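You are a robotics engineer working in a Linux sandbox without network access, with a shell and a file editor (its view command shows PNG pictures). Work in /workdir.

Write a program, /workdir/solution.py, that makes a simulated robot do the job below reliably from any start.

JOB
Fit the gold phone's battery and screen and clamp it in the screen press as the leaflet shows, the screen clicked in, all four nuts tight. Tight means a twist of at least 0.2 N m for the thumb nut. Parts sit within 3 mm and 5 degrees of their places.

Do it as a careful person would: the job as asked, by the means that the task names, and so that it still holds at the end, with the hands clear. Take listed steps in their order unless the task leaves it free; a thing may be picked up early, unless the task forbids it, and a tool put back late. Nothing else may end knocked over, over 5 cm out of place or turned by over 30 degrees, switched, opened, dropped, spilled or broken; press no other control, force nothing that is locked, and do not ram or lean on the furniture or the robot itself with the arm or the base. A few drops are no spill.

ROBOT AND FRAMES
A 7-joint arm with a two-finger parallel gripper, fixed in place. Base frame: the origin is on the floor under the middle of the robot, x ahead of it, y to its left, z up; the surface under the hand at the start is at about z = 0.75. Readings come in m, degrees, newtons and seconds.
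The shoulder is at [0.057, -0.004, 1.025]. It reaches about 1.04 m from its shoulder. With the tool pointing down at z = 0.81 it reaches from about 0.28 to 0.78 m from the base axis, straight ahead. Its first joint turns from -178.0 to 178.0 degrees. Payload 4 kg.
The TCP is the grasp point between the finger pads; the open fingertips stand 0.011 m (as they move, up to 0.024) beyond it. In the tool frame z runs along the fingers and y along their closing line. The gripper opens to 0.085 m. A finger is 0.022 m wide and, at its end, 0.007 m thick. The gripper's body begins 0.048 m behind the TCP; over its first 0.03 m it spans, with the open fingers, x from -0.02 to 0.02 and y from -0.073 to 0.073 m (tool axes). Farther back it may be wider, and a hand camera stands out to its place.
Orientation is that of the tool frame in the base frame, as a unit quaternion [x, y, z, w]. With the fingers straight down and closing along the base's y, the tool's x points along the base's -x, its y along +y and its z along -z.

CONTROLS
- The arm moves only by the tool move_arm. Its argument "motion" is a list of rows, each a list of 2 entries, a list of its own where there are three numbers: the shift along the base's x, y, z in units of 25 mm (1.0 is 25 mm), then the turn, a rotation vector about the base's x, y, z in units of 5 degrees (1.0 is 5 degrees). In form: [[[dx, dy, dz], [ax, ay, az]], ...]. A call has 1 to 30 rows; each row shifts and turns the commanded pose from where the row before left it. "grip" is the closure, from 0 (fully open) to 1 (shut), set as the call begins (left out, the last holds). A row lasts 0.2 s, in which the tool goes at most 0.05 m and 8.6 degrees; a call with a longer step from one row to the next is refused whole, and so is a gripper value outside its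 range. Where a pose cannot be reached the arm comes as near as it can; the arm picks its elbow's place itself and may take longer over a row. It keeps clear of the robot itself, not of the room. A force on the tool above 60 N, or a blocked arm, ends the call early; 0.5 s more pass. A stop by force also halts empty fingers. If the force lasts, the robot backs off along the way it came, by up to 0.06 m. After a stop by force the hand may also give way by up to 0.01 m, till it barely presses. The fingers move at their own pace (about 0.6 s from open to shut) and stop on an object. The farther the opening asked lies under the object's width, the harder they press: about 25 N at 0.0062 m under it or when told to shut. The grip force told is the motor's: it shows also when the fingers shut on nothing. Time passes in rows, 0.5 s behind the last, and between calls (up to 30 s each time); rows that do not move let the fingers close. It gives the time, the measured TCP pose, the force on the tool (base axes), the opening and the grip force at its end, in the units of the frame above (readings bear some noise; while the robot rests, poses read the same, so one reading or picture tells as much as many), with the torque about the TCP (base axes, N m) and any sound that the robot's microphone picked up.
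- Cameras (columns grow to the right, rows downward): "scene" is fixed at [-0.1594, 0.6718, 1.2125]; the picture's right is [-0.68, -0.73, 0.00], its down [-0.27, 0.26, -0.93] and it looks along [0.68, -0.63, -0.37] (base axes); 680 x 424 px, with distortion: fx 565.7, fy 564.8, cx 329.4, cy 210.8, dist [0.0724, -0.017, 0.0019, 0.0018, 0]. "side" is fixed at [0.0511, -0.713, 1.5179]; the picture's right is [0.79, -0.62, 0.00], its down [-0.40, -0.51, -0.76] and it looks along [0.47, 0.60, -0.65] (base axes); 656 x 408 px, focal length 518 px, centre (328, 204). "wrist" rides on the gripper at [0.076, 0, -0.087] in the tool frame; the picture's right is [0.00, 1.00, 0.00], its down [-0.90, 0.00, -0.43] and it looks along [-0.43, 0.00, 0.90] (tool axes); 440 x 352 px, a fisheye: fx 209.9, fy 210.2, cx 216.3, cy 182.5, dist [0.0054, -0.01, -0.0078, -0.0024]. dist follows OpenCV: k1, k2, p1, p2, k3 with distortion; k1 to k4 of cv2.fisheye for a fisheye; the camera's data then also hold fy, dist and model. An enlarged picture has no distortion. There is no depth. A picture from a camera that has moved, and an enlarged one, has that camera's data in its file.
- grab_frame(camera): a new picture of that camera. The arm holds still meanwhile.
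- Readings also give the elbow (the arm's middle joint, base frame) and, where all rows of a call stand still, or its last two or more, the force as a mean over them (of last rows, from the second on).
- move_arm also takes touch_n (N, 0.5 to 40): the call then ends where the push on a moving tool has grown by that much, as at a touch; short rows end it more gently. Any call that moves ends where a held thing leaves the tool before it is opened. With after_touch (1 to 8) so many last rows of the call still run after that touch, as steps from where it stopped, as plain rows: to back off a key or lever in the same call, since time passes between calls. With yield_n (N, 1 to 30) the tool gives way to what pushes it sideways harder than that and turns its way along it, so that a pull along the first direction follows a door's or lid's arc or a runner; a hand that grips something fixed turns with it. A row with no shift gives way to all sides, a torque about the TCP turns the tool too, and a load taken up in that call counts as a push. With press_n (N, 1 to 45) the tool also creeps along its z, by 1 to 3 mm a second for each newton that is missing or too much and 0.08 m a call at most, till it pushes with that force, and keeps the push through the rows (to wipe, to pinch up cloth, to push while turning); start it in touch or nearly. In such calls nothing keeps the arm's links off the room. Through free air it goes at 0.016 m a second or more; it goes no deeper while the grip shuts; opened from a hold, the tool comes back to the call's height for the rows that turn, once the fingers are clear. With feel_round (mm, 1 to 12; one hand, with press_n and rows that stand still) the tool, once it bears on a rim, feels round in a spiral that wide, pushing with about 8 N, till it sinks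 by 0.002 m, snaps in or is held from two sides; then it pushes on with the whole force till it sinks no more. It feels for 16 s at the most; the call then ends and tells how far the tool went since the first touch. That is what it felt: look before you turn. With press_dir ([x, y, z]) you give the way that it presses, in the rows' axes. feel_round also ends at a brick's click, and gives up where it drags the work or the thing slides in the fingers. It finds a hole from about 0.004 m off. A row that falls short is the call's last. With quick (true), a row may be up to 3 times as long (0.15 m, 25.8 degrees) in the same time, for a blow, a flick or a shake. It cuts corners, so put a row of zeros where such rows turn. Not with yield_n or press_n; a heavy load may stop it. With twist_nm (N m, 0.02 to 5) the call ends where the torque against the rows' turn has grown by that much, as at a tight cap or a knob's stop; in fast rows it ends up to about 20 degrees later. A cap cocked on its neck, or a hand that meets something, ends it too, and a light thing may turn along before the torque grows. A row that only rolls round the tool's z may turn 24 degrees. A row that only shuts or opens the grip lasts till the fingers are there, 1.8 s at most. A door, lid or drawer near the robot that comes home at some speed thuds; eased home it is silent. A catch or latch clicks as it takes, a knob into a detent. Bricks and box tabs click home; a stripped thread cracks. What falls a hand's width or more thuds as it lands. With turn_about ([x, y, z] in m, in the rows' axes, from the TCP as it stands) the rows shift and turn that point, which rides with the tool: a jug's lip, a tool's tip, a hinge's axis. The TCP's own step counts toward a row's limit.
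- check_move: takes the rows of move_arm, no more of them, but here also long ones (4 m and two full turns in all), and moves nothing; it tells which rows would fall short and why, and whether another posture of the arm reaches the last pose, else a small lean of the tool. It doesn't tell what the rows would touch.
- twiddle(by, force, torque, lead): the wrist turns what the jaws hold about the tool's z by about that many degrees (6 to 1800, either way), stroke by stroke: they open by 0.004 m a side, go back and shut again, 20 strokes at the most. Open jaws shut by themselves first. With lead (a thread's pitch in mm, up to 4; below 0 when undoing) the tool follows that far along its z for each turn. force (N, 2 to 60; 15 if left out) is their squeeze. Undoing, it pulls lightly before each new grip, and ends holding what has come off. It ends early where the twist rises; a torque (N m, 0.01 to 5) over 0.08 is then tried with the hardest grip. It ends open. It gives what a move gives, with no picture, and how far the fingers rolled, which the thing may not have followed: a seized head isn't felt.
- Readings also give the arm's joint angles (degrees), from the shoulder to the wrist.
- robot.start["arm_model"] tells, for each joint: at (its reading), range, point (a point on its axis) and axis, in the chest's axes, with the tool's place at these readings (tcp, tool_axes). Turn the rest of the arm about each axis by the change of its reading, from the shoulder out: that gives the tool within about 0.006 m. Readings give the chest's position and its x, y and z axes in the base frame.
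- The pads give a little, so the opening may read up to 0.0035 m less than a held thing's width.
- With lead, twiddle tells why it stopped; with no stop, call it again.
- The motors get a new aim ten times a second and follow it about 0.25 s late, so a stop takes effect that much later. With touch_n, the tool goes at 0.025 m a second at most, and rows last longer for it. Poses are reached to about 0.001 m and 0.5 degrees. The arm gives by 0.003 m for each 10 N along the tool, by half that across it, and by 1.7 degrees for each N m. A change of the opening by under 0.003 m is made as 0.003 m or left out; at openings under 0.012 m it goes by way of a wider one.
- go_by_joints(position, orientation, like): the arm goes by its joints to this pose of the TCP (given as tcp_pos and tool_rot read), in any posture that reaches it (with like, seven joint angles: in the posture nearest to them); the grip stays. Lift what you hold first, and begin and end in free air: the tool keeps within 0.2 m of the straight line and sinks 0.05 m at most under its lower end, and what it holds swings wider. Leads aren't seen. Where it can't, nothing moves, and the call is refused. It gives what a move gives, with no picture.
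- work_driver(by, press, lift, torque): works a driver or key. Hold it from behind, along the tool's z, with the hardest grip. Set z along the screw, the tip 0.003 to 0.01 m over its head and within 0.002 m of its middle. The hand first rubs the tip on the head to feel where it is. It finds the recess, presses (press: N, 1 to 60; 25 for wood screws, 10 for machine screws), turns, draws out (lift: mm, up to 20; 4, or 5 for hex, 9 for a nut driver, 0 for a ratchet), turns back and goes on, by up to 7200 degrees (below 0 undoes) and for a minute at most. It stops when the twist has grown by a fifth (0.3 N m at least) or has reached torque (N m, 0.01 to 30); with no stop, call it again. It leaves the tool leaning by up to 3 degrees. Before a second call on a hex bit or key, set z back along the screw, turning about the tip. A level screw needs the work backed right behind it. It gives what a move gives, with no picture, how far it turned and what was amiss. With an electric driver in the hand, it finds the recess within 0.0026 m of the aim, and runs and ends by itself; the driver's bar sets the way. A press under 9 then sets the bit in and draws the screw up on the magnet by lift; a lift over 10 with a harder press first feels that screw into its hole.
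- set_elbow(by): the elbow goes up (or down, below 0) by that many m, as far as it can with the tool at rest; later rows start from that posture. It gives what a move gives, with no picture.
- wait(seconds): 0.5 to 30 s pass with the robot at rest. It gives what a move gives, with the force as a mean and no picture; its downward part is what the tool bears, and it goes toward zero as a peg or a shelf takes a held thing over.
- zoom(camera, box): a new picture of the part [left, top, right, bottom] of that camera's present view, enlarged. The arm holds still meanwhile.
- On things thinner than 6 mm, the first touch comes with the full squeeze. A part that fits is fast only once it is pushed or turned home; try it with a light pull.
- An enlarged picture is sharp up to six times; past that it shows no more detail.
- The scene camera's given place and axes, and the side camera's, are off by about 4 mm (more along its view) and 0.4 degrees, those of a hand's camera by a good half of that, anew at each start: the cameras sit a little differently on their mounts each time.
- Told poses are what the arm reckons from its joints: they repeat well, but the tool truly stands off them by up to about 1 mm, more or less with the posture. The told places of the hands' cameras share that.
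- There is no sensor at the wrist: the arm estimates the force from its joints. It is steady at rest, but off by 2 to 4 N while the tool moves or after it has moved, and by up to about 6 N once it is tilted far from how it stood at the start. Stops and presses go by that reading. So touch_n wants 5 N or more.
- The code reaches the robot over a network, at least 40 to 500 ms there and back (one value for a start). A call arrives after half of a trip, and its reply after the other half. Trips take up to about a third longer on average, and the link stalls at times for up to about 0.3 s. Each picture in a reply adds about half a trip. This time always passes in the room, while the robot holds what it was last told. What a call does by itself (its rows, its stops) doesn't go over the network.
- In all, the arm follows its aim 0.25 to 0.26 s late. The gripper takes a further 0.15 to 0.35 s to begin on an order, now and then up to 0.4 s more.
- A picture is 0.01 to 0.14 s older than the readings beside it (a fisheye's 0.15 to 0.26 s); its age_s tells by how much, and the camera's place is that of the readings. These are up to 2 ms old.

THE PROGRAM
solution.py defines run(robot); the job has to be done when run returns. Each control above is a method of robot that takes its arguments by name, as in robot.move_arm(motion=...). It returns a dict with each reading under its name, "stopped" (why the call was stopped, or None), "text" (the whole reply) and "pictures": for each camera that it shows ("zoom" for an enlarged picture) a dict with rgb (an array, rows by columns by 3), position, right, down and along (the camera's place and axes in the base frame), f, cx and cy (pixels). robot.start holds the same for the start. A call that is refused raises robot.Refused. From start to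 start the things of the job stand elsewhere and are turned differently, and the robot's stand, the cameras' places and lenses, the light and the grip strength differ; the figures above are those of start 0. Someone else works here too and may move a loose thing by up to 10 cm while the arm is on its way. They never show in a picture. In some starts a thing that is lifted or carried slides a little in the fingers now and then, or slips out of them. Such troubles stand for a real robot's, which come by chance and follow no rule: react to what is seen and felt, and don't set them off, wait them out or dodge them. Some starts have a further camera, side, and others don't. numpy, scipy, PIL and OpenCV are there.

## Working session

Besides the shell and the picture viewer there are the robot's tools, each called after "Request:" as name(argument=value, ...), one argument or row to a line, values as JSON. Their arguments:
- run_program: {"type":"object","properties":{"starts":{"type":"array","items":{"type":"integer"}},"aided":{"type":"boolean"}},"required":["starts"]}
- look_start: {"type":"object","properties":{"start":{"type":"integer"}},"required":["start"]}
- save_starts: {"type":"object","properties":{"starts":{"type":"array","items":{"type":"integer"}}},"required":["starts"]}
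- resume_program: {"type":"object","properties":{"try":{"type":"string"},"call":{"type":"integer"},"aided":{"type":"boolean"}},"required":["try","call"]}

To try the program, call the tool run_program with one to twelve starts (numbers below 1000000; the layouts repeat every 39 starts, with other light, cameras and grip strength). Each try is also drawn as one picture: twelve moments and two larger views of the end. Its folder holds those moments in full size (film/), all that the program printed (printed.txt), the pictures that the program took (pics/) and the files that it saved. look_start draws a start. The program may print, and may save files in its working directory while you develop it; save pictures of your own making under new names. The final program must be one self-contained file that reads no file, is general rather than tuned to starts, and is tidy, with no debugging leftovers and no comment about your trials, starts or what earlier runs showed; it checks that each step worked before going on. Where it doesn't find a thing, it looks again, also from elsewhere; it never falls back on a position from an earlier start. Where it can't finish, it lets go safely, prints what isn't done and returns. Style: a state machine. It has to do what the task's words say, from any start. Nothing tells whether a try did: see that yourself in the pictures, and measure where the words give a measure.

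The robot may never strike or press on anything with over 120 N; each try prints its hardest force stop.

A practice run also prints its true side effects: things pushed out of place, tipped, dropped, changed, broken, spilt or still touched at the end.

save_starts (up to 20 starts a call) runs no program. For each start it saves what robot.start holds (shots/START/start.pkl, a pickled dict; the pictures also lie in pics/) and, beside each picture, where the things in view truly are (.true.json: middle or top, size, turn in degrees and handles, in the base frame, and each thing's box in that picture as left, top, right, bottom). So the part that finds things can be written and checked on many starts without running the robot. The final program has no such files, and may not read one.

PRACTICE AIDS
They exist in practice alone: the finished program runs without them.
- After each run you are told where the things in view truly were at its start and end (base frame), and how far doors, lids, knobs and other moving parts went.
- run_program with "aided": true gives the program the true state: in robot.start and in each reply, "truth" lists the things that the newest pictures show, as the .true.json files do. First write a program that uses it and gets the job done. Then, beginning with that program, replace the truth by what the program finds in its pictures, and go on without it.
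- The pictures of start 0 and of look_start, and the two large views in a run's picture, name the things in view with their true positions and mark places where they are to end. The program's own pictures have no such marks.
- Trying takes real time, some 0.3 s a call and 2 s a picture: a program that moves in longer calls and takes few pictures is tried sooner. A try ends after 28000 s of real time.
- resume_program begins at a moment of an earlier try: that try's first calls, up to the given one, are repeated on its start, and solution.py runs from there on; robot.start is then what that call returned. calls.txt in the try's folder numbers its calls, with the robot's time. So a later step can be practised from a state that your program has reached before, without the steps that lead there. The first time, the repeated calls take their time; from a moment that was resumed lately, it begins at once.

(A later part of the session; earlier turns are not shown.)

```bash
cd /workdir && wc -l src/*.py
```

```text
  178 src/p1_core.py
  295 src/p2_shapes.py
  197 src/p3_vision.py
  214 src/p4_arm.py
  352 src/p5_plan.py
  391 src/p6_job.py
 1627 total
```

```bash
cd /workdir && cat src/p1_core.py src/p2_shapes.py
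```

```text
"""Fits a phone's battery and screen and clamps the phone in the screen press.

Lengths are in mm, angles in degrees, and a pose is a 4 x 4 matrix.
"""
import itertools
from collections import namedtuple

import cv2
import numpy as np
from scipy import ndimage
from scipy.optimize import least_squares
from scipy.spatial import cKDTree
from scipy.spatial.transform import Rotation

TABLE_Z = 750.0
MAT_Z = TABLE_Z + 3.0
RISER_Z = MAT_Z + 8.0
PRESS_HEIGHT, PEG_HEIGHT, STUD_HEIGHT = 14.0, 8.0, 48.0
OPEN = 85.0


class Trouble(Exception):
    """A step did not go as planned and may be tried again."""


# ---------------------------------------------------------------- geometry

UP = np.array([0.0, 0.0, 1.0])


def norm(v):
    return float(np.linalg.norm(v))


def unit(v):
    v = np.asarray(v, float)
    return v / np.maximum(np.linalg.norm(v, axis=-1, keepdims=True), 1e-9)


def wrap(angle):
    return (angle + 180.0) % 360.0 - 180.0


def bearing(v):
    return float(np.degrees(np.arctan2(v[1], v[0])))


def angle_between(a, b):
    return float(np.degrees(np.arccos(np.clip(unit(a) @ unit(b), -1, 1))))


def shift(x=0.0, y=0.0, z=0.0):
    pose = np.eye(4)
    pose[:3, 3] = x, y, z
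    return pose


def turn(x=0.0, y=0.0, z=0.0):
    """The pose of a rotation vector."""
    pose = np.eye(4)
    pose[:3, :3] = cv2.Rodrigues(np.radians([x, y, z]))[0]
    return pose


def turn_vector(pose):
    return Rotation.from_matrix(pose[:3, :3]).as_rotvec(degrees=True)


def swing(a, b):
    """The shortest rotation vector that takes direction a to direction b."""
    return unit(np.cross(a, b)) * angle_between(a, b)


def level_pose(x, y, z, yaw):
    return shift(x, y, z) @ turn(z=yaw)


def inverse(pose):
    return np.linalg.inv(pose)


def apply(pose, points):
    return np.asarray(points, float) @ pose[:3, :3].T + pose[:3, 3]


def nudged(pose, step):
    """A pose shifted and turned in its own axes."""
    return pose @ shift(*step[:3]) @ turn(*step[3:])


def turned_about(pose, point, vector):
    return shift(*point) @ turn(*vector) @ shift(*-np.asarray(point)) @ pose


def placed(pose, point):
    """The same orientation at another point."""
    return shift(*(point - pose[:3, 3])) @ pose


def raised(pose, height):
    return shift(z=height) @ pose


def tilt_of(pose):
    return angle_between(pose[:3, 2], UP)


def grid(xs, ys, z=0.0):
    """Points of a level plane; rows follow y and columns follow x."""
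    x, y = np.meshgrid(xs, ys)
    return np.stack([x, y, np.full(x.shape, float(z))], -1)


def span(half, step):
    count = int(round(half / step))
    return np.arange(-count, count + 1) * float(step)


def peak_offset(before, peak, after):
    """Where a parabola through three samples peaks, from the middle one."""
    return 0.5 * (before - after) / np.minimum(before - 2 * peak + after, -1e-9)


# ---------------------------------------------------------------- pictures

class Picture:
    """One picture with its camera. For the hand camera, also the hand's pose and opening."""

    def __init__(self, data, mount=np.eye(4), tool=None, gap=None):
        self.rgb = np.asarray(data["rgb"], np.float32)
        self.told = shift(*np.asarray(data["position"]) * 1000.0)
        axes = np.array([data["right"], data["down"], data["along"]]).T
        self.told[:3, :3] = Rotation.from_matrix(axes).as_matrix()
        self.focal = np.array([data["f"], data.get("fy", data["f"])], float)
        self.centre = np.array([data["cx"], data["cy"]]) - 0.5
        self.fisheye = data.get("model") == "fisheye"
        self.dist = np.asarray(data.get("dist", np.zeros(5)), float)
        self.tool, self.gap = tool, gap
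        self.set_mount(mount)

    def set_mount(self, mount):
        """Applies the offset between the told camera and the true one."""
        self.camera = self.told @ mount
        self.to_camera = inverse(self.camera)
        self.eye = self.camera[:3, 3]

    def pixels_of(self, local):
        """Pixels of points that are given in the camera's axes."""
        if self.fisheye:
            radius = np.maximum(np.hypot(local[..., 0], local[..., 1]), 1e-9)
            theta = np.minimum(np.arctan2(radius, local[..., 2]), 1.4)
            bent = theta * np.polyval([*self.dist[3::-1], 1.0], theta ** 2)
            plane = local[..., :2] * (bent / radius)[..., None]
        else:
            plane = np.clip(local[..., :2] / np.maximum(local[..., 2:], 1.0), -9, 9)
            if self.dist.any():
                square = np.minimum((plane ** 2).sum(-1, keepdims=True), 1.0)
                plane = plane * (1 + self.dist[0] * square + self.dist[1] * square ** 2)
        return plane * self.focal + self.centre

    def project(self, points):
        return self.pixels_of(apply(self.to_camera, points))

    def contains(self, pixels, margin=2.0):
        size = np.array(self.rgb.shape[1::-1]) - 1
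        inside = ((pixels >= margin) & (pixels <= size - margin)).all(-1)
        if self.fisheye:
            inside &= np.linalg.norm((pixels - self.centre) / self.focal, axis=-1) < 0.98
        return inside

    def sample(self, pixels, image=None):
        """Colours at a two-dimensional array of pixels."""
        pixels = pixels.astype(np.float32)
        return cv2.remap(self.rgb if image is None else image, pixels[..., 0], pixels[..., 1],
                         cv2.INTER_LINEAR, borderMode=cv2.BORDER_REPLICATE)

    def colours(self, points):
        return self.sample(self.project(points))


# ---------------------------------------------------------------- colours

# Hue, saturation and brightness, each as (none, full, full, none); the bench top is grey 128.
ANY = (-2e3, -1e3, 1e3, 2e3)
COLOURS = {
    "red": ((-25, -15, 12, 19), (0.28, 0.42, 2, 3), (25, 45, 1e3, 2e3)),
    "orange": ((13, 20, 31, 36), (0.42, 0.58, 2, 3), (40, 70, 1e3, 2e3)),
    "brass": ((27, 33, 61, 78), (0.22, 0.36, 2, 3), (40, 70, 1e3, 2e3)),
    "yellow": ((32, 38, 58, 72), (0.3, 0.5, 2, 3), (80, 120, 1e3, 2e3)),
    "gold": ((20, 29, 65, 95), (0.1, 0.2, 0.6, 0.72), (30, 60, 1e3, 2e3)),
    "green": ((100, 125, 168, 182), (0.2, 0.35, 2, 3), (15, 30, 1e3, 2e3)),
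    "blue": ((185, 198, 222, 232), (0.3, 0.45, 2, 3), (25, 50, 1e3, 2e3)),
    "grey": (ANY, (-2, -1, 0.15, 0.28), (65, 100, 1e3, 2e3)),
    "slate": (ANY, (-2, -1, 0.17, 0.32), (25, 50, 135, 185)),
    "white": (ANY, (-2, -1, 0.17, 0.32), (110, 160, 1e3, 2e3)),
    "black": (ANY, (-2, -1, 0.32, 0.55), (-2, -1, 72, 108)),
    "any": (ANY, ANY, ANY),
}


def likeness(rgb, colour):
    """How much each pixel of an image looks like a named colour, from 0 to 1."""
    hsv = cv2.cvtColor(np.ascontiguousarray(rgb, np.float32), cv2.COLOR_RGB2HSV)
    hsv[..., 0] = (hsv[..., 0] + 60) % 360 - 60
    return np.prod([np.interp(hsv[..., i], band, (0, 1, 1, 0))
                    for i, band in enumerate(COLOURS[colour])], 0).astype(np.float32)


# ---------------------------------------------------------------- shapes

LIGHT, DARK = 1, -1


def rectangle(x0, x1, y0, y1, radius=0.0):
    """A counter-clockwise outline with rounded corners."""
    corners = [(x1 - radius, y1 - radius), (x0 + radius, y1 - radius),
               (x0 + radius, y0 + radius), (x1 - radius, y0 + radius)]
    steps = (0, 30, 60, 90) if radius else (0,)
    return np.array([(x + radius * np.cos(a), y + radius * np.sin(a))
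                     for k, (x, y) in enumerate(corners) for a in np.radians(np.add(steps, 90 * k))])


def slab(length, width, radius=0.0):
    return rectangle(-length / 2, length / 2, -width / 2, width / 2, radius)


def circle(radius, x=0.0, y=0.0, count=24):
    a = np.linspace(0, 2 * np.pi, count, endpoint=False)
    return np.c_[np.cos(a), np.sin(a)] * radius / np.cos(np.pi / count) + (x, y)


def ring(outline, z):
    return np.c_[outline, np.full(len(outline), float(z))]


def prism(outline, bottom, top):
    """A convex solid as planes (normal, offset) that are negative inside."""
    normals = unit(np.roll(outline, -1, 0) - outline) @ [[0, -1], [1, 0]]
    sides = np.c_[normals, np.zeros(len(outline)), -(normals * outline).sum(1)]
    return np.vstack([sides, [0, 0, 1, -top], [0, 0, -1, bottom]])


def hidden(points, eye, solids, margin):
    """Which points cannot be seen from the eye past solids that are grown by a margin."""
    result = np.zeros(len(points), bool)
    for planes in solids:
        here = points @ planes[:, :3].T + planes[:, 3] - margin
        slope = planes[:, :3] @ eye + planes[:, 3] - margin - here
        crossing = -here / np.where(np.abs(slope) < 1e-9, 1e-9, slope)
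        result |= np.where(slope < 0, crossing, 0).max(1) < np.where(slope >= 0, crossing, 1).min(1)
    return result


class Shape:
    """Edges, solids and coloured patches of a thing. Its origin is the middle of its foot."""

    def __init__(self, rings, colour, solids=None, spacing=2.0, fillet=0.0):
        self.colour, self.spacing, self.fillet = colour, spacing, fillet
        self.corners = np.vstack(rings)
        self.size = np.ptp(self.corners, axis=0)
        self.height = self.corners[:, 2].max()
        self.middle = np.array([0, 0, self.height - self.size[2] / 2])
        self.radius = np.linalg.norm(self.corners - self.middle, axis=1).max()
        widest = max(rings, key=lambda r: np.ptp(r[:, 0]))[:, :2]
        self.solids = solids or [prism(widest, rings[0][0, 2], self.height)]
        self.edges = np.zeros((0, 4, 3))  # point, direction and the normals of the two faces
        self.marks = np.zeros(0)  # 1 round a light mark, -1 round a dark one, 0 on the body's own edges
        self.patches = []
        self._loft(rings)
        self.surface = self._surface_points()

    def _add_edge(self, a, b, face, other_face, mark=0):
        count = max(1, int(norm(b - a) / self.spacing))
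        rows = [(a + (b - a) * (k + 0.5) / count, unit(b - a), face, other_face) for k in range(count)]
        self.edges = np.concatenate([self.edges, rows])
        self.marks = np.r_[self.marks, [mark] * count]

    def _loft(self, rings):
        count = len(rings[0])
        bands = [unit(np.cross(np.roll(low, -1, 0) - low, high - low)) for low, high in zip(rings, rings[1:])]
        faces = [np.tile(-UP, (count, 1)), *bands, np.tile(UP, (count, 1))]
        for level, points in enumerate(rings):
            below, above = faces[level], faces[level + 1]
            for k in range(count):
                if below[k] @ above[k] < 0.9:
                    self._add_edge(points[k], points[(k + 1) % count], below[k], above[k])
                if level < len(bands) and above[k - 1] @ above[k] < 0.999:
                    self._add_edge(points[k], rings[level + 1][k], above[k - 1], above[k])

    def _surface_points(self):
        axes = [np.linspace(low, high, int((high - low) / 4) + 2)
                for low, high in zip(self.corners.min(0), self.corners.max(0))]
        points = np.array(list(itertools.product(*axes)))
        depth = np.min([(points @ s[:, :3].T + s[:, 3]).max(1) for s in self.solids], 0)
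        return np.vstack([points[(depth < 0.01) & (depth > -1.5)], self.corners, self.edges[::2, 0]])

    def mark(self, tone, outline, z=None):
        """Adds the outline of a light or dark area on the upper side."""
        points = ring(outline, self.height if z is None else z)
        for a, b in zip(points, np.roll(points, -1, 0)):
            self._add_edge(a, b, UP, unit(np.cross(b - a, UP)), tone)
        return self

    def patch(self, colour, outline, hole=None, wanted=True):
        """Adds an area that, seen from above, has a colour (or has not)."""
        self.patches.append((colour, outline, hole, wanted))
        return self


def plain_slab(length, width, height, radius, fillet, colour):
    outline = slab(length, width, radius)
    return Shape([ring(outline, 0), ring(outline, height)], colour, fillet=fillet)


def one_colour_slab(length, width, height, radius, fillet, colour):
    return (plain_slab(length, width, height, radius, fillet, colour)
            .patch(colour, slab(length - 4, width - 4))
            .patch(colour, slab(length + 26, width + 26), slab(length + 8, width + 8), wanted=False))


def stop_shape():
    def outline(inner):
        return np.array([(-14, -14), (14, -14), (14, inner), (inner, inner), (inner, 14), (-14, 14)], float)

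    arms = [np.vstack([prism(rectangle(-14, x, -14, y), 0, 24), [*unit(bevel), -20.5 / 2 ** 0.5]])
            for x, y, bevel in ((14, -2, (0, 1, 1)), (-2, 14, (1, 0, 1)))]
    rings = [ring(outline(-2), 0), ring(outline(-2), 22.5), ring(outline(-3.5), 24)]
    return (Shape(rings, "red", arms, 1.5)
            .patch("red", circle(9)).patch("red", circle(36), circle(28), wanted=False))


def nut_shape():
    collar, head = circle(7.5, count=36), circle(12.6, count=36)
    rings = [ring(collar, 0), ring(collar, 6), ring(head, 6), ring(head, 16)]
    return (Shape(rings, "brass", [prism(collar, 0, 6), prism(head, 6, 16)], 1.0).mark(DARK, circle(4.1))
            .patch("brass", circle(11), circle(5)).patch("brass", circle(26), circle(19), wanted=False))


def body_shape():
    bay, speaker, shield = rectangle(-41, 25, -9, 23), rectangle(-55, -46, -21, 21), rectangle(37, 51, 0, 18)
    return (plain_slab(122, 58, 7.2, 6.5, 0.5, "gold").mark(DARK, slab(119, 55, 5), 7.2)
            .mark(LIGHT, rectangle(35.5, 52.5, -2.0, 20.0, 1), 5)
            .mark(LIGHT, rectangle(-10, 20, -22.5, -14.5, 1), 5)
            .patch("gold", bay).patch("black", speaker).patch("grey", shield))


def battery_shape():
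    return (plain_slab(68, 34, 4, 1.5, 0.5, "any").mark(LIGHT, rectangle(26.2, 33.2, -16, 16))
            .patch("slate", rectangle(-32, 23, -15, 15), rectangle(-28, 20, -5, 3))
            .patch("yellow", rectangle(28, 32, -14, 14))
            .patch("yellow", rectangle(16, 44, -24, 24), rectangle(24, 36, -18, 18), wanted=False))


def screen_shape():
    glass = rectangle(-51.7, 46, -24.3, 24.3)
    return (plain_slab(119, 55, 2, 5, 0.3, "white").mark(DARK, glass).patch("black", glass * 0.93)
            .patch("white", rectangle(48, 58, -24, 24)).patch("white", rectangle(-58, -53, -24, 24)))


def bar_shape():
    return (one_colour_slab(118, 18, 12, 3, 0.5, "black")
            .mark(DARK, circle(3.3, -48, 0, 20)).mark(DARK, circle(3.3, 48, 0, 20)))


# ---------------------------------------------------------------- the parts

# A way to hold a part: the point between the pads, the hand camera's bearing, the width held, how far
# the tips go beyond the point, and a cost. Only a pinch that costs under 10 will do for fitting the part.
Pinch = namedtuple("Pinch", "point heading width depth cost")


def pinches(point, across, width, depth, cost=0):
    return [Pinch(point, across + side, width, depth, cost) for side in (90, -90)]


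def pinches_across(width, height, tips):
    return [pinch for x in (0, -20, 20, -40, 40)
            for pinch in pinches((x, 0, height / 2), 90, width, height / 2 - tips, abs(x) / 2)]


class Kind:
    """A kind of part and how it is handled.

    entry: the height over the press at which its foot first meets what guides it to its place
    lean: how far the hand may lean while fitting it
    spins: turns about its upright axis that leave it the same
    yaws: turns that its colours alone do not tell apart
    tumbles: the ways in which it can lie other than upright, as rotation vectors
    squeeze: how far under its width the jaws are set"""

    def __init__(self, name, shape, holds, entry, lean=0, spins=(0,), yaws=(0,), tumbles=(), squeeze=9):
        self.name, self.shape, self.pinches, self.entry, self.lean = name, shape, holds, entry, lean
        self.spins, self.yaws, self.squeeze = spins, yaws, squeeze
        self.rests = [turn(*vector) for vector in ((0, 0, 0), *tumbles)]


STOP = Kind("corner stop", stop_shape(),
            pinches((-8, 0, 15), 90, 28, 9) + pinches((0, -8, 15), 0, 28, 9)
            + pinches((12, -8, 15), 90, 12, 9, 30) + pinches((-8, 12, 15), 0, 12, 9, 30),
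            PEG_HEIGHT, yaws=range(0, 360, 30), squeeze=OPEN,
            tumbles=[(90, 0, 0), (0, -90, 0), (-90, 0, 0), (0, 90, 0), (180, 0, 0)])
PAD = Kind("silicone pad", one_colour_slab(122, 58, 5, 6.5, 1, "blue"), pinches_across(58, 5, 1.2), 24, lean=25)
BODY = Kind("phone body", body_shape(), pinches_across(58, 7, 1.5), 24, lean=25)
BATTERY = Kind("battery", battery_shape(), pinches((0, 0, 2), 0, 68, 1.5) + pinches((0, 0, 2), 90, 34, 1.5, 10), 13,
               lean=20, squeeze=4)
SCREEN = Kind("screen", screen_shape(), pinches_across(55, 2, -2), 24, lean=10, squeeze=3)
CUSHION = Kind("cushion", one_colour_slab(122, 58, 6, 6.5, 1, "orange"), pinches_across(58, 6, 1.5), 24, lean=25)
PLATE = Kind("pressure plate", one_colour_slab(122, 58, 9, 6.5, 1, "grey"), pinches_across(58, 9, 1.5), 24, lean=25)
BAR = Kind("clamp bar", bar_shape(), pinches_across(18, 12, 3), STUD_HEIGHT, spins=(0, 180),
           tumbles=[(90, 0, 0)], squeeze=OPEN)
NUT = Kind("thumb nut", nut_shape(), [Pinch((x, 0, 11), 0, 25.5, 6, 2 * abs(x)) for x in (0, -4, 4)],
           STUD_HEIGHT, spins=range(0, 360, 15), yaws=range(0, 360, 45), squeeze=OPEN,
           tumbles=[(0, 49, 0), (0, -49, 0), (0, 90, 0), (0, -90, 0), (180, 0, 0)])
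FLAT = PAD, BODY, BATTERY, SCREEN, CUSHION, PLATE
KINDS = PAD, CUSHION, STOP, SCREEN, BODY, BAR, NUT, BATTERY, PLATE  # the most distinct come first


# ---------------------------------------------------------------- the press and its bench

# The press's frame: origin in the middle of its top, x toward its label, y toward the bench's front.
SIGNS = np.array([(1, -1), (-1, -1), (1, 1), (-1, 1)])
SCREWS = ring(SIGNS * (88.0, 50.0), 1.6)
PEGS = SIGNS * (67.5, 35.5)
STUDS = SIGNS * (28.0, 48.0)
LABEL = rectangle(82, 94, -18, 18, 2)
PRESS = (Shape([ring(slab(196, 120, 6), -PRESS_HEIGHT), ring(slab(196, 120, 6), 0)], "grey").mark(DARK, LABEL)
         .patch("yellow", rectangle(84, 92, -16, 16))
         .patch("yellow", rectangle(72, 104, -28, 28), rectangle(80, 96, -20, 20), wanted=False)
         .patch("grey", rectangle(-110, 78, -70, 70))
         .patch("green", rectangle(-200, 200, -110, 170), rectangle(-135, 135, -111, 171)))
BENCH = np.array([-450.0, 420.0, -300.0, 228.0])
MATS = np.array([(-355, -132, -130, 190), (130, 350, -130, 190)])
LEAFLET = np.array([[0, 0.894, 0.447, 129.7], [0, -1, 0, -330], [1, 0, 0, -216], [-1, 0, 0, -216],
                    [0, 0, 1, -262], [0, 0, -1, -PRESS_HEIGHT]])


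def fixed_points():
    """Points on what stands fixed on the bench: the press, the leaflet and the tray beside the bench."""
    posts = [ring(circle(3, x, y, 6), z) for places, top in ((STUDS, STUD_HEIGHT), (PEGS, PEG_HEIGHT))
             for x, y in places for z in np.arange(top, 0, -4)]
    leaflet = [(x, -136 - rise / 2, rise - PRESS_HEIGHT) for x in span(216, 12) for rise in range(0, 281, 10)]
    props = [(x, y, rise - PRESS_HEIGHT) for x in (-216, 216) for rise in range(0, 200, 12)
             for y in np.arange(-136 - rise / 2, -330, -12)]
    tray = grid(np.arange(438, 600, 10), np.arange(-100, 200, 10), 22).reshape(-1, 3)
    return np.vstack([PRESS.surface[PRESS.surface[:, 2] > -12], *posts, leaflet, props, tray])


# ---------------------------------------------------------------- the hand's shape

CAMERA_IN_TOOL = shift(75.7, 0, -87.3) @ turn(y=-25.5) @ turn(z=90)


def tip_length(gap):
    """How far the fingertips stand beyond the TCP at an opening."""
    return float(np.interp(gap, (0, 17, 34, 47, 60, 73, 85), (24.3, 24.3, 23.2, 21.5, 19.0, 15.5, 11.2)))


def hand_boxes(gap):
    """Boxes (x0, x1, y0, y1, z0, z1) round the hand, in the tool's axes. The first two are the pads."""
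    half, tip = gap / 2, tip_length(gap)
    finger = [(-11, 11, half, half + 7, tip - 38, tip),
              (-7.5, 7.5, half + 7, half + 14, tip - 42, tip - 6.5),
              (-14, 14, half, half + 33, tip - 62, tip - 42),
              (-20, 20, half / 2, min(half + 55, 75), -96, tip - 58)]
    both = [(x0, x1, *sorted((side * y0, side * y1)), z0, z1)
            for x0, x1, y0, y1, z0, z1 in finger for side in (-1, 1)]
    return np.array(both + [(-18, 18, -42, 42, -100, -48), (-61, 40, -42, 42, -150, -90),
                            (58, 98, -15, 15, -124, -84), (-46, 86, -50, 50, -330, -143)], float)


def hand_solids(tool, gap):
    """The parts of the hand that its camera sees."""
    return [prism(rectangle(*box[:4]), *box[4:]) @ inverse(tool) for box in hand_boxes(gap)[:9]]
```

```bash
cd /workdir && cat src/p3_vision.py src/p4_arm.py
```

```text
# ---------------------------------------------------------------- finding things

class Map:
    """Pictures laid flat on a level plane of a frame, each place as the steepest view shows it."""

    def __init__(self, pictures, frame, bounds, blockers=(), step=2.0):
        self.frame, self.step = frame, step
        self.local = grid(np.arange(bounds[0], bounds[1], step), np.arange(bounds[2], bounds[3], step))
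        points = apply(frame, self.local)
        self.rgb, steepest = np.zeros(points.shape, np.float32), np.zeros(points.shape[:2])
        for picture in pictures:
            pixels, steepness = picture.project(points), unit(picture.eye - points)[..., 2]
            better = picture.contains(pixels) & (steepness > np.maximum(steepest, 0.45))
            solids = [*blockers, *hand_solids(picture.tool, picture.gap)]
            better[better] = ~hidden(points[better], picture.eye, solids, 3.0)
            self.rgb[better], steepest[better] = picture.sample(pixels)[better], steepness[better]
        self.seen = steepest > 0

    def _patch_kernel(self, outline, hole, yaw):
        half = int(np.linalg.norm(outline, axis=1).max() / self.step) + 1
        fine = np.zeros((4 * (2 * half + 1),) * 2, np.float32)
        for polygon, value in ((outline, 1.0), (hole, 0.0)):
            if polygon is not None:
                corners = (polygon @ turn(z=yaw)[:2, :2].T / self.step + half + 0.5) * 4 - 0.5
                cv2.fillPoly(fine, [np.round(corners).astype(np.int32)], value)
        kernel = cv2.resize(fine, None, fx=0.25, fy=0.25, interpolation=cv2.INTER_AREA)
        return kernel / kernel.sum()

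    def spot(self, shape, yaws, least, most=8):
        """The best matches of a shape's coloured patches, as (score, pose of its top)."""
        seen = self.seen.astype(np.float32)
        layers = {colour: np.dstack([likeness(self.rgb, colour) * seen, seen]) for colour, *_ in shape.patches}
        best, best_yaw = np.zeros_like(seen), np.zeros_like(seen)
        for yaw in yaws:
            score = seen.copy()
            for colour, outline, hole, wanted in shape.patches:
                sums = cv2.filter2D(layers[colour], -1, self._patch_kernel(outline, hole, yaw),
                                    borderType=cv2.BORDER_CONSTANT)
                share = sums[..., 0] / np.maximum(sums[..., 1], 0.8 if wanted else 0.05)
                score *= share if wanted else (1 - share) ** 2
            best_yaw[score > best] = yaw
            best = np.maximum(best, score)
        best = cv2.GaussianBlur(best, (0, 0), 1.0)
        found = []
        while len(found) < most and best.max() >= least:
            index = np.unravel_index(best.argmax(), best.shape)
            pose = level_pose(*self.local[index], best_yaw[index])
            found.append((float(best[index]), self.frame @ pose))
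            near = np.abs(apply(inverse(pose), self.local))[..., :2] < shape.size[:2] * 0.6 + 6
            best[near.all(-1)] = 0
        return found


# ---------------------------------------------------------------- measuring things

PROFILE = np.arange(-20.0, 21.0)


class Fit:
    """A measured pose, the share of the shape's edges that agree with it, and the share that was in view."""

    def __init__(self, pose, support, in_view):
        self.pose, self.support, self.in_view = pose, support, in_view


def visible_edges(shape, pose, picture, blockers):
    """Indices of the edge points in view, and the share of them that nothing else hides."""
    points, _, face, other_face = shape.edges.transpose(1, 0, 2)
    eye = apply(inverse(pose), picture.eye)
    sight = unit(eye - points)
    front, other_front = (face * sight).sum(1) > 0, (other_face * sight).sum(1) > 0
    sharp = ((face * other_face).sum(1) < 0.8) & (shape.size[2] > 10)
    index = np.flatnonzero(np.where(shape.marks != 0, front, (front != other_front) | (front & sharp)))
    index = index[(shape.marks[index] != 0) | ~hidden(points[index], eye, shape.solids, -0.3)]
    world = apply(pose, points[index])
    clear = picture.contains(picture.project(world), 5) & ~hidden(world, picture.eye, blockers, 0.7)
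    return index[clear], clear.mean()


def match_edges(shape, pose, picture, index, reach):
    """Searches across each edge point for the picture's edge.

    Gives, in the shape's axes, the points, the directions of search, how far off the edges
    were found, how clear they were, and which of them are mere creases."""
    points, along, face, other_face = shape.edges[index].transpose(1, 0, 2)
    rays = apply(inverse(pose), picture.eye) - points
    across = unit(np.cross(rays, along))
    tone = shape.marks[index]
    marked = tone != 0
    bulge = (across * (other_face + face * ~marked[:, None])).sum(1)
    across *= np.where(bulge < 0, -1, 1)[:, None]
    outline = ((face * rays).sum(1) * (other_face * rays).sum(1) <= 0) & ~marked
    rounded = outline & ((face * other_face).sum(1) < 0.5)
    points = points - across * (shape.fillet * (np.abs(bulge) - 1) * rounded)[:, None]
    step = max(reach / 14, 0.5 * norm(rays.mean(0)) / picture.focal[0])
    colours = picture.colours(apply(pose, points[:, None] + across[:, None] * (PROFILE * step)[:, None]))
    slope = ndimage.gaussian_filter1d(colours, 1.5, axis=1, order=1, mode="nearest")
    change = np.linalg.norm(slope, axis=-1)
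    contrast = change / (ndimage.uniform_filter1d(colours.mean(-1), 9, axis=1) + 30)
    own = likeness(colours, shape.colour)
    inside, outside = np.maximum(np.roll(own, 2, 1), np.roll(own, 4, 1)), np.roll(own, -4, 1)
    beyond = np.where(outline[:, None], 1 - (0.25 if COLOURS[shape.colour][0] is ANY else 0.7) * outside, outside)
    gate = np.where(marked[:, None], slope.sum(-1) * tone[:, None] < 0, (0.1 + 0.9 * inside) * beyond)
    peaks = (change >= np.roll(change, 1, 1)) & (change > np.roll(change, -1, 1)) & (np.abs(PROFILE) <= 15)
    clarity = peaks * gate * contrast ** 2 / (contrast ** 2 + 0.025 ** 2)
    best = (clarity * contrast ** 0.25 * np.exp(-0.5 * (PROFILE * step / reach) ** 2)).argmax(1).clip(1, 39)
    rows = np.arange(len(best))
    fine = peak_offset(*(change[rows, best + k] for k in (-1, 0, 1))).clip(-1, 1)
    return points, across, (PROFILE[best] + fine) * step, clarity[rows, best], ~outline & ~marked


def fit_edges(shape, pose, pictures, spread, reaches=(4, 2.5, 1.5, 0.8, 0.6), blockers=(), anchor=None):
    """Moves a pose till the shape's edges lie on those of the pictures.

    The spread tells how far it may plausibly shift and turn from the anchor, in the shape's axes."""
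    anchor = pose if anchor is None else anchor
    prior = (0.5 / np.asarray(spread, float)) ** 2
    screens = [[*blockers, *hand_solids(p.tool, p.gap)] for p in pictures]
    for reach in reaches:
        views = [visible_edges(shape, pose, p, solids) for p, solids in zip(pictures, screens)]
        matches = [match_edges(shape, pose, p, index, reach) for p, (index, _) in zip(pictures, views)
                   if len(index) > 10]
        if not matches:
            return Fit(pose, 0.0, 0.0)
        points, across, offset, clarity, crease = (np.concatenate(column) for column in zip(*matches))
        lever = np.c_[across, np.radians(np.cross(points, across))]
        away = inverse(anchor) @ pose
        away = np.r_[away[:3, 3], turn_vector(away)]
        step = np.zeros(6)
        for scale in (1.0, 0.6, 0.35, 0.25):
            weight = clarity * np.where(crease, 0.3, 1) / (1 + ((offset - lever @ step) / (scale * reach)) ** 2) ** 2
            step = np.linalg.solve(lever.T @ (lever * weight[:, None]) + np.diag(prior),
                                   lever.T @ (weight * offset) - prior * away)
        pose = nudged(pose, step)
    agrees = np.minimum(clarity * 2.5, 1) * np.exp(-((offset - lever @ step) / (0.5 * reaches[-1] + 0.35)) ** 2)
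    return Fit(pose, float(agrees[~crease].mean()), float(np.mean([share for _, share in views])))


def best_fit(shape, guesses, pictures, spread, blockers=(), anchor=None):
    """Tries each guess roughly, then refines the most promising ones."""
    rough = [fit_edges(shape, guess, pictures, spread, (7, 5, 3, 1.5), blockers, anchor) for guess in guesses]
    rough.sort(key=lambda fit: -fit.support * min(1.0, 2 * fit.in_view))
    fine = [fit_edges(shape, fit.pose, pictures, spread, (2.5, 1.5, 0.8, 0.6), blockers, anchor)
            for fit in rough[:3]]
    return max(fine, key=lambda fit: fit.support * min(1.0, 2 * fit.in_view))


def find_screw(picture, press, screw, reach):
    """The pixel of the dark cross of one of the press's screws, or None."""
    step = 0.25
    offsets = span(reach + 4, step)
    points = apply(press, grid(offsets + screw[0], offsets + screw[1], screw[2]))
    middle = apply(press, [screw])
    if (not picture.contains(picture.project(middle), 8).all()
            or hidden(middle, picture.eye, hand_solids(picture.tool, picture.gap), 4.0).any()):
        return None
    grey = cv2.GaussianBlur(picture.colours(points).mean(-1), (0, 0), 1.2)
    dark = cv2.morphologyEx(grey, cv2.MORPH_BLACKHAT, cv2.getStructuringElement(cv2.MORPH_ELLIPSE, (15, 15)))
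    dark = cv2.GaussianBlur(dark, (0, 0), 5.5)
    yy, xx, xy = (ndimage.gaussian_filter(dark, 1.0, order=order) for order in ((2, 0), (0, 2), (1, 1)))
    roundness = -(xx + yy) / 2 - np.hypot((xx - yy) / 2, xy)
    allowed = (np.hypot(*np.meshgrid(offsets, offsets)) < reach) & (dark == ndimage.maximum_filter(dark, 5))
    row, column = np.unravel_index((roundness * allowed).argmax(), dark.shape)
    if not allowed[row, column] or dark[row, column] < 1.5:
        return None
    x = offsets[column] + step * peak_offset(*dark[row, column - 1:column + 2])
    y = offsets[row] + step * peak_offset(*dark[row - 1:row + 2, column])
    return picture.project(apply(press, screw + (x, y, 0)))


def calibrate(pictures, press):
    """Finds the press's pose and the hand camera's true mount from the screws in several views.

    Gives both, and how many sightings of screws agree with them."""
    def unpack(values):
        return nudged(np.eye(4), values[:6]), nudged(press, [*values[6:9], 0, 0, values[9]])

    def misses(values):
        mount, pose = unpack(values)
        for picture in pictures:
            picture.set_mount(mount)
        return np.array([(pixel - picture.project(apply(pose, screw))) * 180 / picture.focal[0]
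                         for picture, screw, pixel in sightings]).reshape(-1, 2)

    spread = np.array([3, 3, 4, 0.3, 0.3, 0.3, 20, 20, 0.4, 10])
    values = np.zeros(10)
    for reach, scales in ((9, (2.0, 0.5)), (4, (0.5, 0.25)), (2, (0.2,))):
        sightings = [(p, screw, find_screw(p, unpack(values)[1], screw, reach)) for p in pictures for screw in SCREWS]
        sightings = [s for s in sightings if s[2] is not None]
        for scale in scales:
            for _ in range(3):
                weight = 1 / np.sqrt(1 + (np.linalg.norm(misses(values), axis=1, keepdims=True) / scale) ** 2)
                values = least_squares(lambda v: np.r_[(misses(v) * weight).ravel(), 0.12 * v / spread], values).x
        agreeing = int((np.linalg.norm(misses(values), axis=1) < 0.5).sum())
    return *unpack(values), agreeing


# ---------------------------------------------------------------- the arm

SHOULDER = np.array([60.0, 0.0, 1025.0])
UPPER_ARM, FOREARM, WRIST_TO_TCP = 421.0, 314.0, 309.5
GIVE = 0.5  # mm by which the tool stays behind its aim for each newton of push
STILL = [[0, 0, 0], [0, 0, 0]]


def azimuth(point):
    return bearing(point - SHOULDER)


def tool_pose(point, heading, lean=(0, 0, 0)):
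    """The tool pointing down with its camera toward a heading, then leant by a level rotation vector."""
    return shift(*point) @ turn(*lean) @ turn(z=heading) @ turn(x=180)


def lean_toward(direction, angle):
    """The rotation vector that swings the fingertips toward a bearing."""
    return turn(z=direction)[:3, 1] * -angle


def attitude(tool, roll=0.0):
    """The heading and the lean of a tool pose, with the wrist's roll taken nearest to a given one."""
    lean = swing(-UP, tool[:3, 2])
    near = azimuth(tool[:3, 3]) + roll
    return near + wrap(bearing((turn(*-lean) @ tool)[:3, 0]) - near), lean


def wrist_roll(tool):
    return attitude(tool)[0] - azimuth(tool[:3, 3])


def wrist_of(tool):
    """The wrist's place as seen from the shoulder."""
    return tool[:3, 3] - WRIST_TO_TCP * tool[:3, 2] - SHOULDER


def reachable(tool):
    """Whether the arm takes a pose with its elbow up and its joints away from their ends."""
    wrist = wrist_of(tool)
    distance = norm(wrist)
    if not 250 < distance < UPPER_ARM + FOREARM - 12:
        return False
    bend = np.degrees(np.arccos((distance ** 2 + FOREARM ** 2 - UPPER_ARM ** 2) / (2 * distance * FOREARM)))
    pitch = np.degrees(np.arctan2(tool[:2, 2] @ unit(wrist[:2]), -tool[2, 2]))
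    wrist_bend = 180 - angle_between(wrist, UP) - bend - pitch
    return 8 < wrist_bend < 108 and abs(wrist_roll(tool)) < 148 - 0.4 * angle_between(tool[:3, 2], -UP)


def poses_between(start, goal, step, turn_step, roll=0.0):
    """Evenly spaced tool poses up to the goal, which keep the wrist's roll within its range."""
    (heading, lean), (goal_heading, goal_lean) = attitude(start, roll), attitude(goal)
    way = goal[:3, 3] - start[:3, 3]
    count = int(max(norm(way) / step, (abs(goal_heading - heading) + norm(goal_lean - lean)) / turn_step)) + 1
    return [tool_pose(start[:3, 3] + t * way, heading + t * (goal_heading - heading), lean + t * (goal_lean - lean))
            for t in np.arange(1, count + 1) / count]


class Arm:
    """The robot's controls in terms of poses. The aim is the pose last commanded."""

    def __init__(self, robot):
        self.robot = robot
        self.mount, self.gain = np.eye(4), np.ones(3, np.float32)
        self.reading = robot.wait(seconds=0.5)
        self.lens = Picture(robot.grab_frame(camera="wrist")["pictures"]["wrist"])
        self.aim = self.lens.told @ inverse(CAMERA_IN_TOOL)
        self.bias = np.array(self.reading["tcp_pos"]) * 1000 - self.aim[:3, 3]
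        self.free_moves = 0
        self.heard = ""

    @property
    def tool(self):
        pose = shift(*np.array(self.reading["tcp_pos"]) * 1000 - self.bias)
        pose[:3, :3] = Rotation.from_quat(self.reading["tool_rot"]).as_matrix()
        return pose

    @property
    def gap(self):
        return self.reading["finger_gap"] * 1000

    @property
    def force(self):
        return np.array(self.reading["wrist_force"])

    @property
    def holds(self):
        return self.gap > 5 and self.reading["gripper_force"] > 2.5

    def call(self, control, **arguments):
        """Runs a control that gives readings, and tells why it stopped early, if it did."""
        try:
            self.reading = getattr(self.robot, control)(**arguments)
        except self.robot.Refused as refusal:
            raise Trouble(f"{control} was refused: {refusal}") from None
        self.heard += self.reading["text"]
        return self.reading["stopped"]

    def take_aim_from_tool(self):
        self.aim, self.free_moves = self.tool, 0

    def rows_through(self, goals, step):
        rows, roll = [], self.reading["joint angles"][6]
        for goal in goals:
            for pose in poses_between(self.aim, goal, step, 8.0, roll):
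                rows.append([((pose[:3, 3] - self.aim[:3, 3]) / 25).tolist(),
                             (turn_vector(pose @ inverse(self.aim)) / 5).tolist()])
                self.aim = pose
            roll = 0.0
        return rows

    def move(self, *goals, step=45.0):
        """Moves through free air and comes to rest."""
        rows = self.rows_through(goals, step) + [STILL]
        for first in range(0, len(rows), 30):
            stopped = self.call("move_arm", motion=rows[first:first + 30])
            if stopped:
                self.take_aim_from_tool()
                raise Trouble(f"a move was {stopped.split(';')[0]}")
        miss = inverse(self.aim) @ self.tool
        self.free_moves += 1
        self.aim = nudged(self.aim, np.r_[miss[:3, 3], turn_vector(miss)] / min(self.free_moves, 4))
        if "out of reach" in self.reading["text"] and norm(miss[:3, 3]) + norm(turn_vector(miss)) > 4:
            self.take_aim_from_tool()
            raise Trouble("a pose was out of reach")

    def align(self, goal, tolerance=0.3):
        """Hops over a pose till the tool rests level with it, for the joints stick in very small moves."""
        self.move(goal, step=12)
        for attempt in range(8):
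            self.settle()
            miss = (self.tool - goal)[:2, 3]
            if norm(miss) < tolerance + 0.03 * attempt:
                return
            self.aim = shift(*(self.tool - self.aim)[:2, 3] / 2) @ self.aim
            self.move(raised(goal, 4), raised(goal, 4), goal)

    def feel(self, goal, force=6.0, step=2.0):
        """Moves slowly toward a pose. Tells whether a touch ended the move."""
        step = max(step, norm(goal[:3, 3] - self.aim[:3, 3]) / 29)
        touched = bool(self.call("move_arm", motion=self.rows_through([goal], step), touch_n=force))
        if touched:
            self.take_aim_from_tool()
        return touched

    def press(self, force, seconds=1.0, **options):
        """Pushes along the fingers."""
        stopped = self.call("move_arm", motion=[STILL] * round(seconds / 0.2), press_n=force, **options)
        self.take_aim_from_tool()
        return stopped

    def load(self, force, unloaded):
        """Makes the push straight down and this strong, given the force that is read in free air."""
        inward = unit((SHOULDER - self.tool[:3, 3]) * (1, 1, 0))
        for _ in range(6):
            excess = self.force - unloaded - force * UP
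            if abs(excess[2]) < 2.0 and norm(excess[:2]) < 3.5:
                break
            step = GIVE * (excess * (0.6, 0.6, 1) - inward * excess[2] * 0.3)
            self.call("move_arm", motion=[[(step / 50).tolist(), [0, 0, 0]]] * 2 + [STILL] * 2)
        self.take_aim_from_tool()

    def screw(self, point, degrees, pitch):
        """Turns clockwise about the upright axis through a point, following a thread."""
        self.call("move_arm", motion=[[[0, 0, -pitch * 8 / 360 / 25], [0, 0, -8 / 5]]] * round(degrees / 8),
                  turn_about=((point - self.tool[:3, 3]) / 1000).tolist())
        self.settle()
        self.take_aim_from_tool()

    def grip(self, gap):
        self.call("move_arm", motion=[STILL], grip=float(np.clip(1 - gap / OPEN, 0, 1)))

    def unwind(self, goal):
        """Goes to a pose in free air by the joints, into the posture with the elbow up."""
        self.call("go_by_joints", position=(goal[:3, 3] / 1000).tolist(),
                  orientation=Rotation.from_matrix(goal[:3, :3]).as_quat().tolist(),
                  like=[azimuth(goal[:3, 3]), 15, 0, 100, 0, 65, wrist_roll(goal)])
        self.take_aim_from_tool()

    def raise_elbow(self):
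        if abs(self.reading["joint angles"][2]) > 35:
            self.call("set_elbow", by=0.3)

    def picture_of(self, data):
        picture = Picture(data, self.mount, gap=self.gap)
        picture.tool = picture.told @ inverse(CAMERA_IN_TOOL)
        picture.rgb *= self.gain
        return picture

    def settle(self):
        """Waits till the tool rests, since a picture is older than the pose told with it."""
        for _ in range(4):
            before = self.tool
            self.call("wait", seconds=0.5)
            if norm(self.tool[:3, 3] - before[:3, 3]) < 0.15:
                return

    def look(self):
        self.settle()
        return self.picture_of(self.robot.grab_frame(camera="wrist")["pictures"]["wrist"])

    def zoom(self, points, margin=8.0):
        """An enlarged picture of the hand camera that shows some points with a margin round them."""
        self.settle()
        local = apply(inverse(self.tool @ CAMERA_IN_TOOL @ self.mount), points)
        pixels = self.lens.pixels_of(local)
        middle = (pixels.min(0) + pixels.max(0)) / 2
        half = np.ptp(pixels, axis=0).max() / 2 + margin * self.lens.focal[0] / norm(local.mean(0))
        size = self.lens.rgb.shape[1::-1]
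        box = np.r_[np.clip(middle - half, 0, np.subtract(size, 40)), np.clip(middle + half, 40, size)]
        return self.picture_of(self.robot.zoom(camera="wrist", box=[int(v) for v in box])["pictures"]["zoom"])
```

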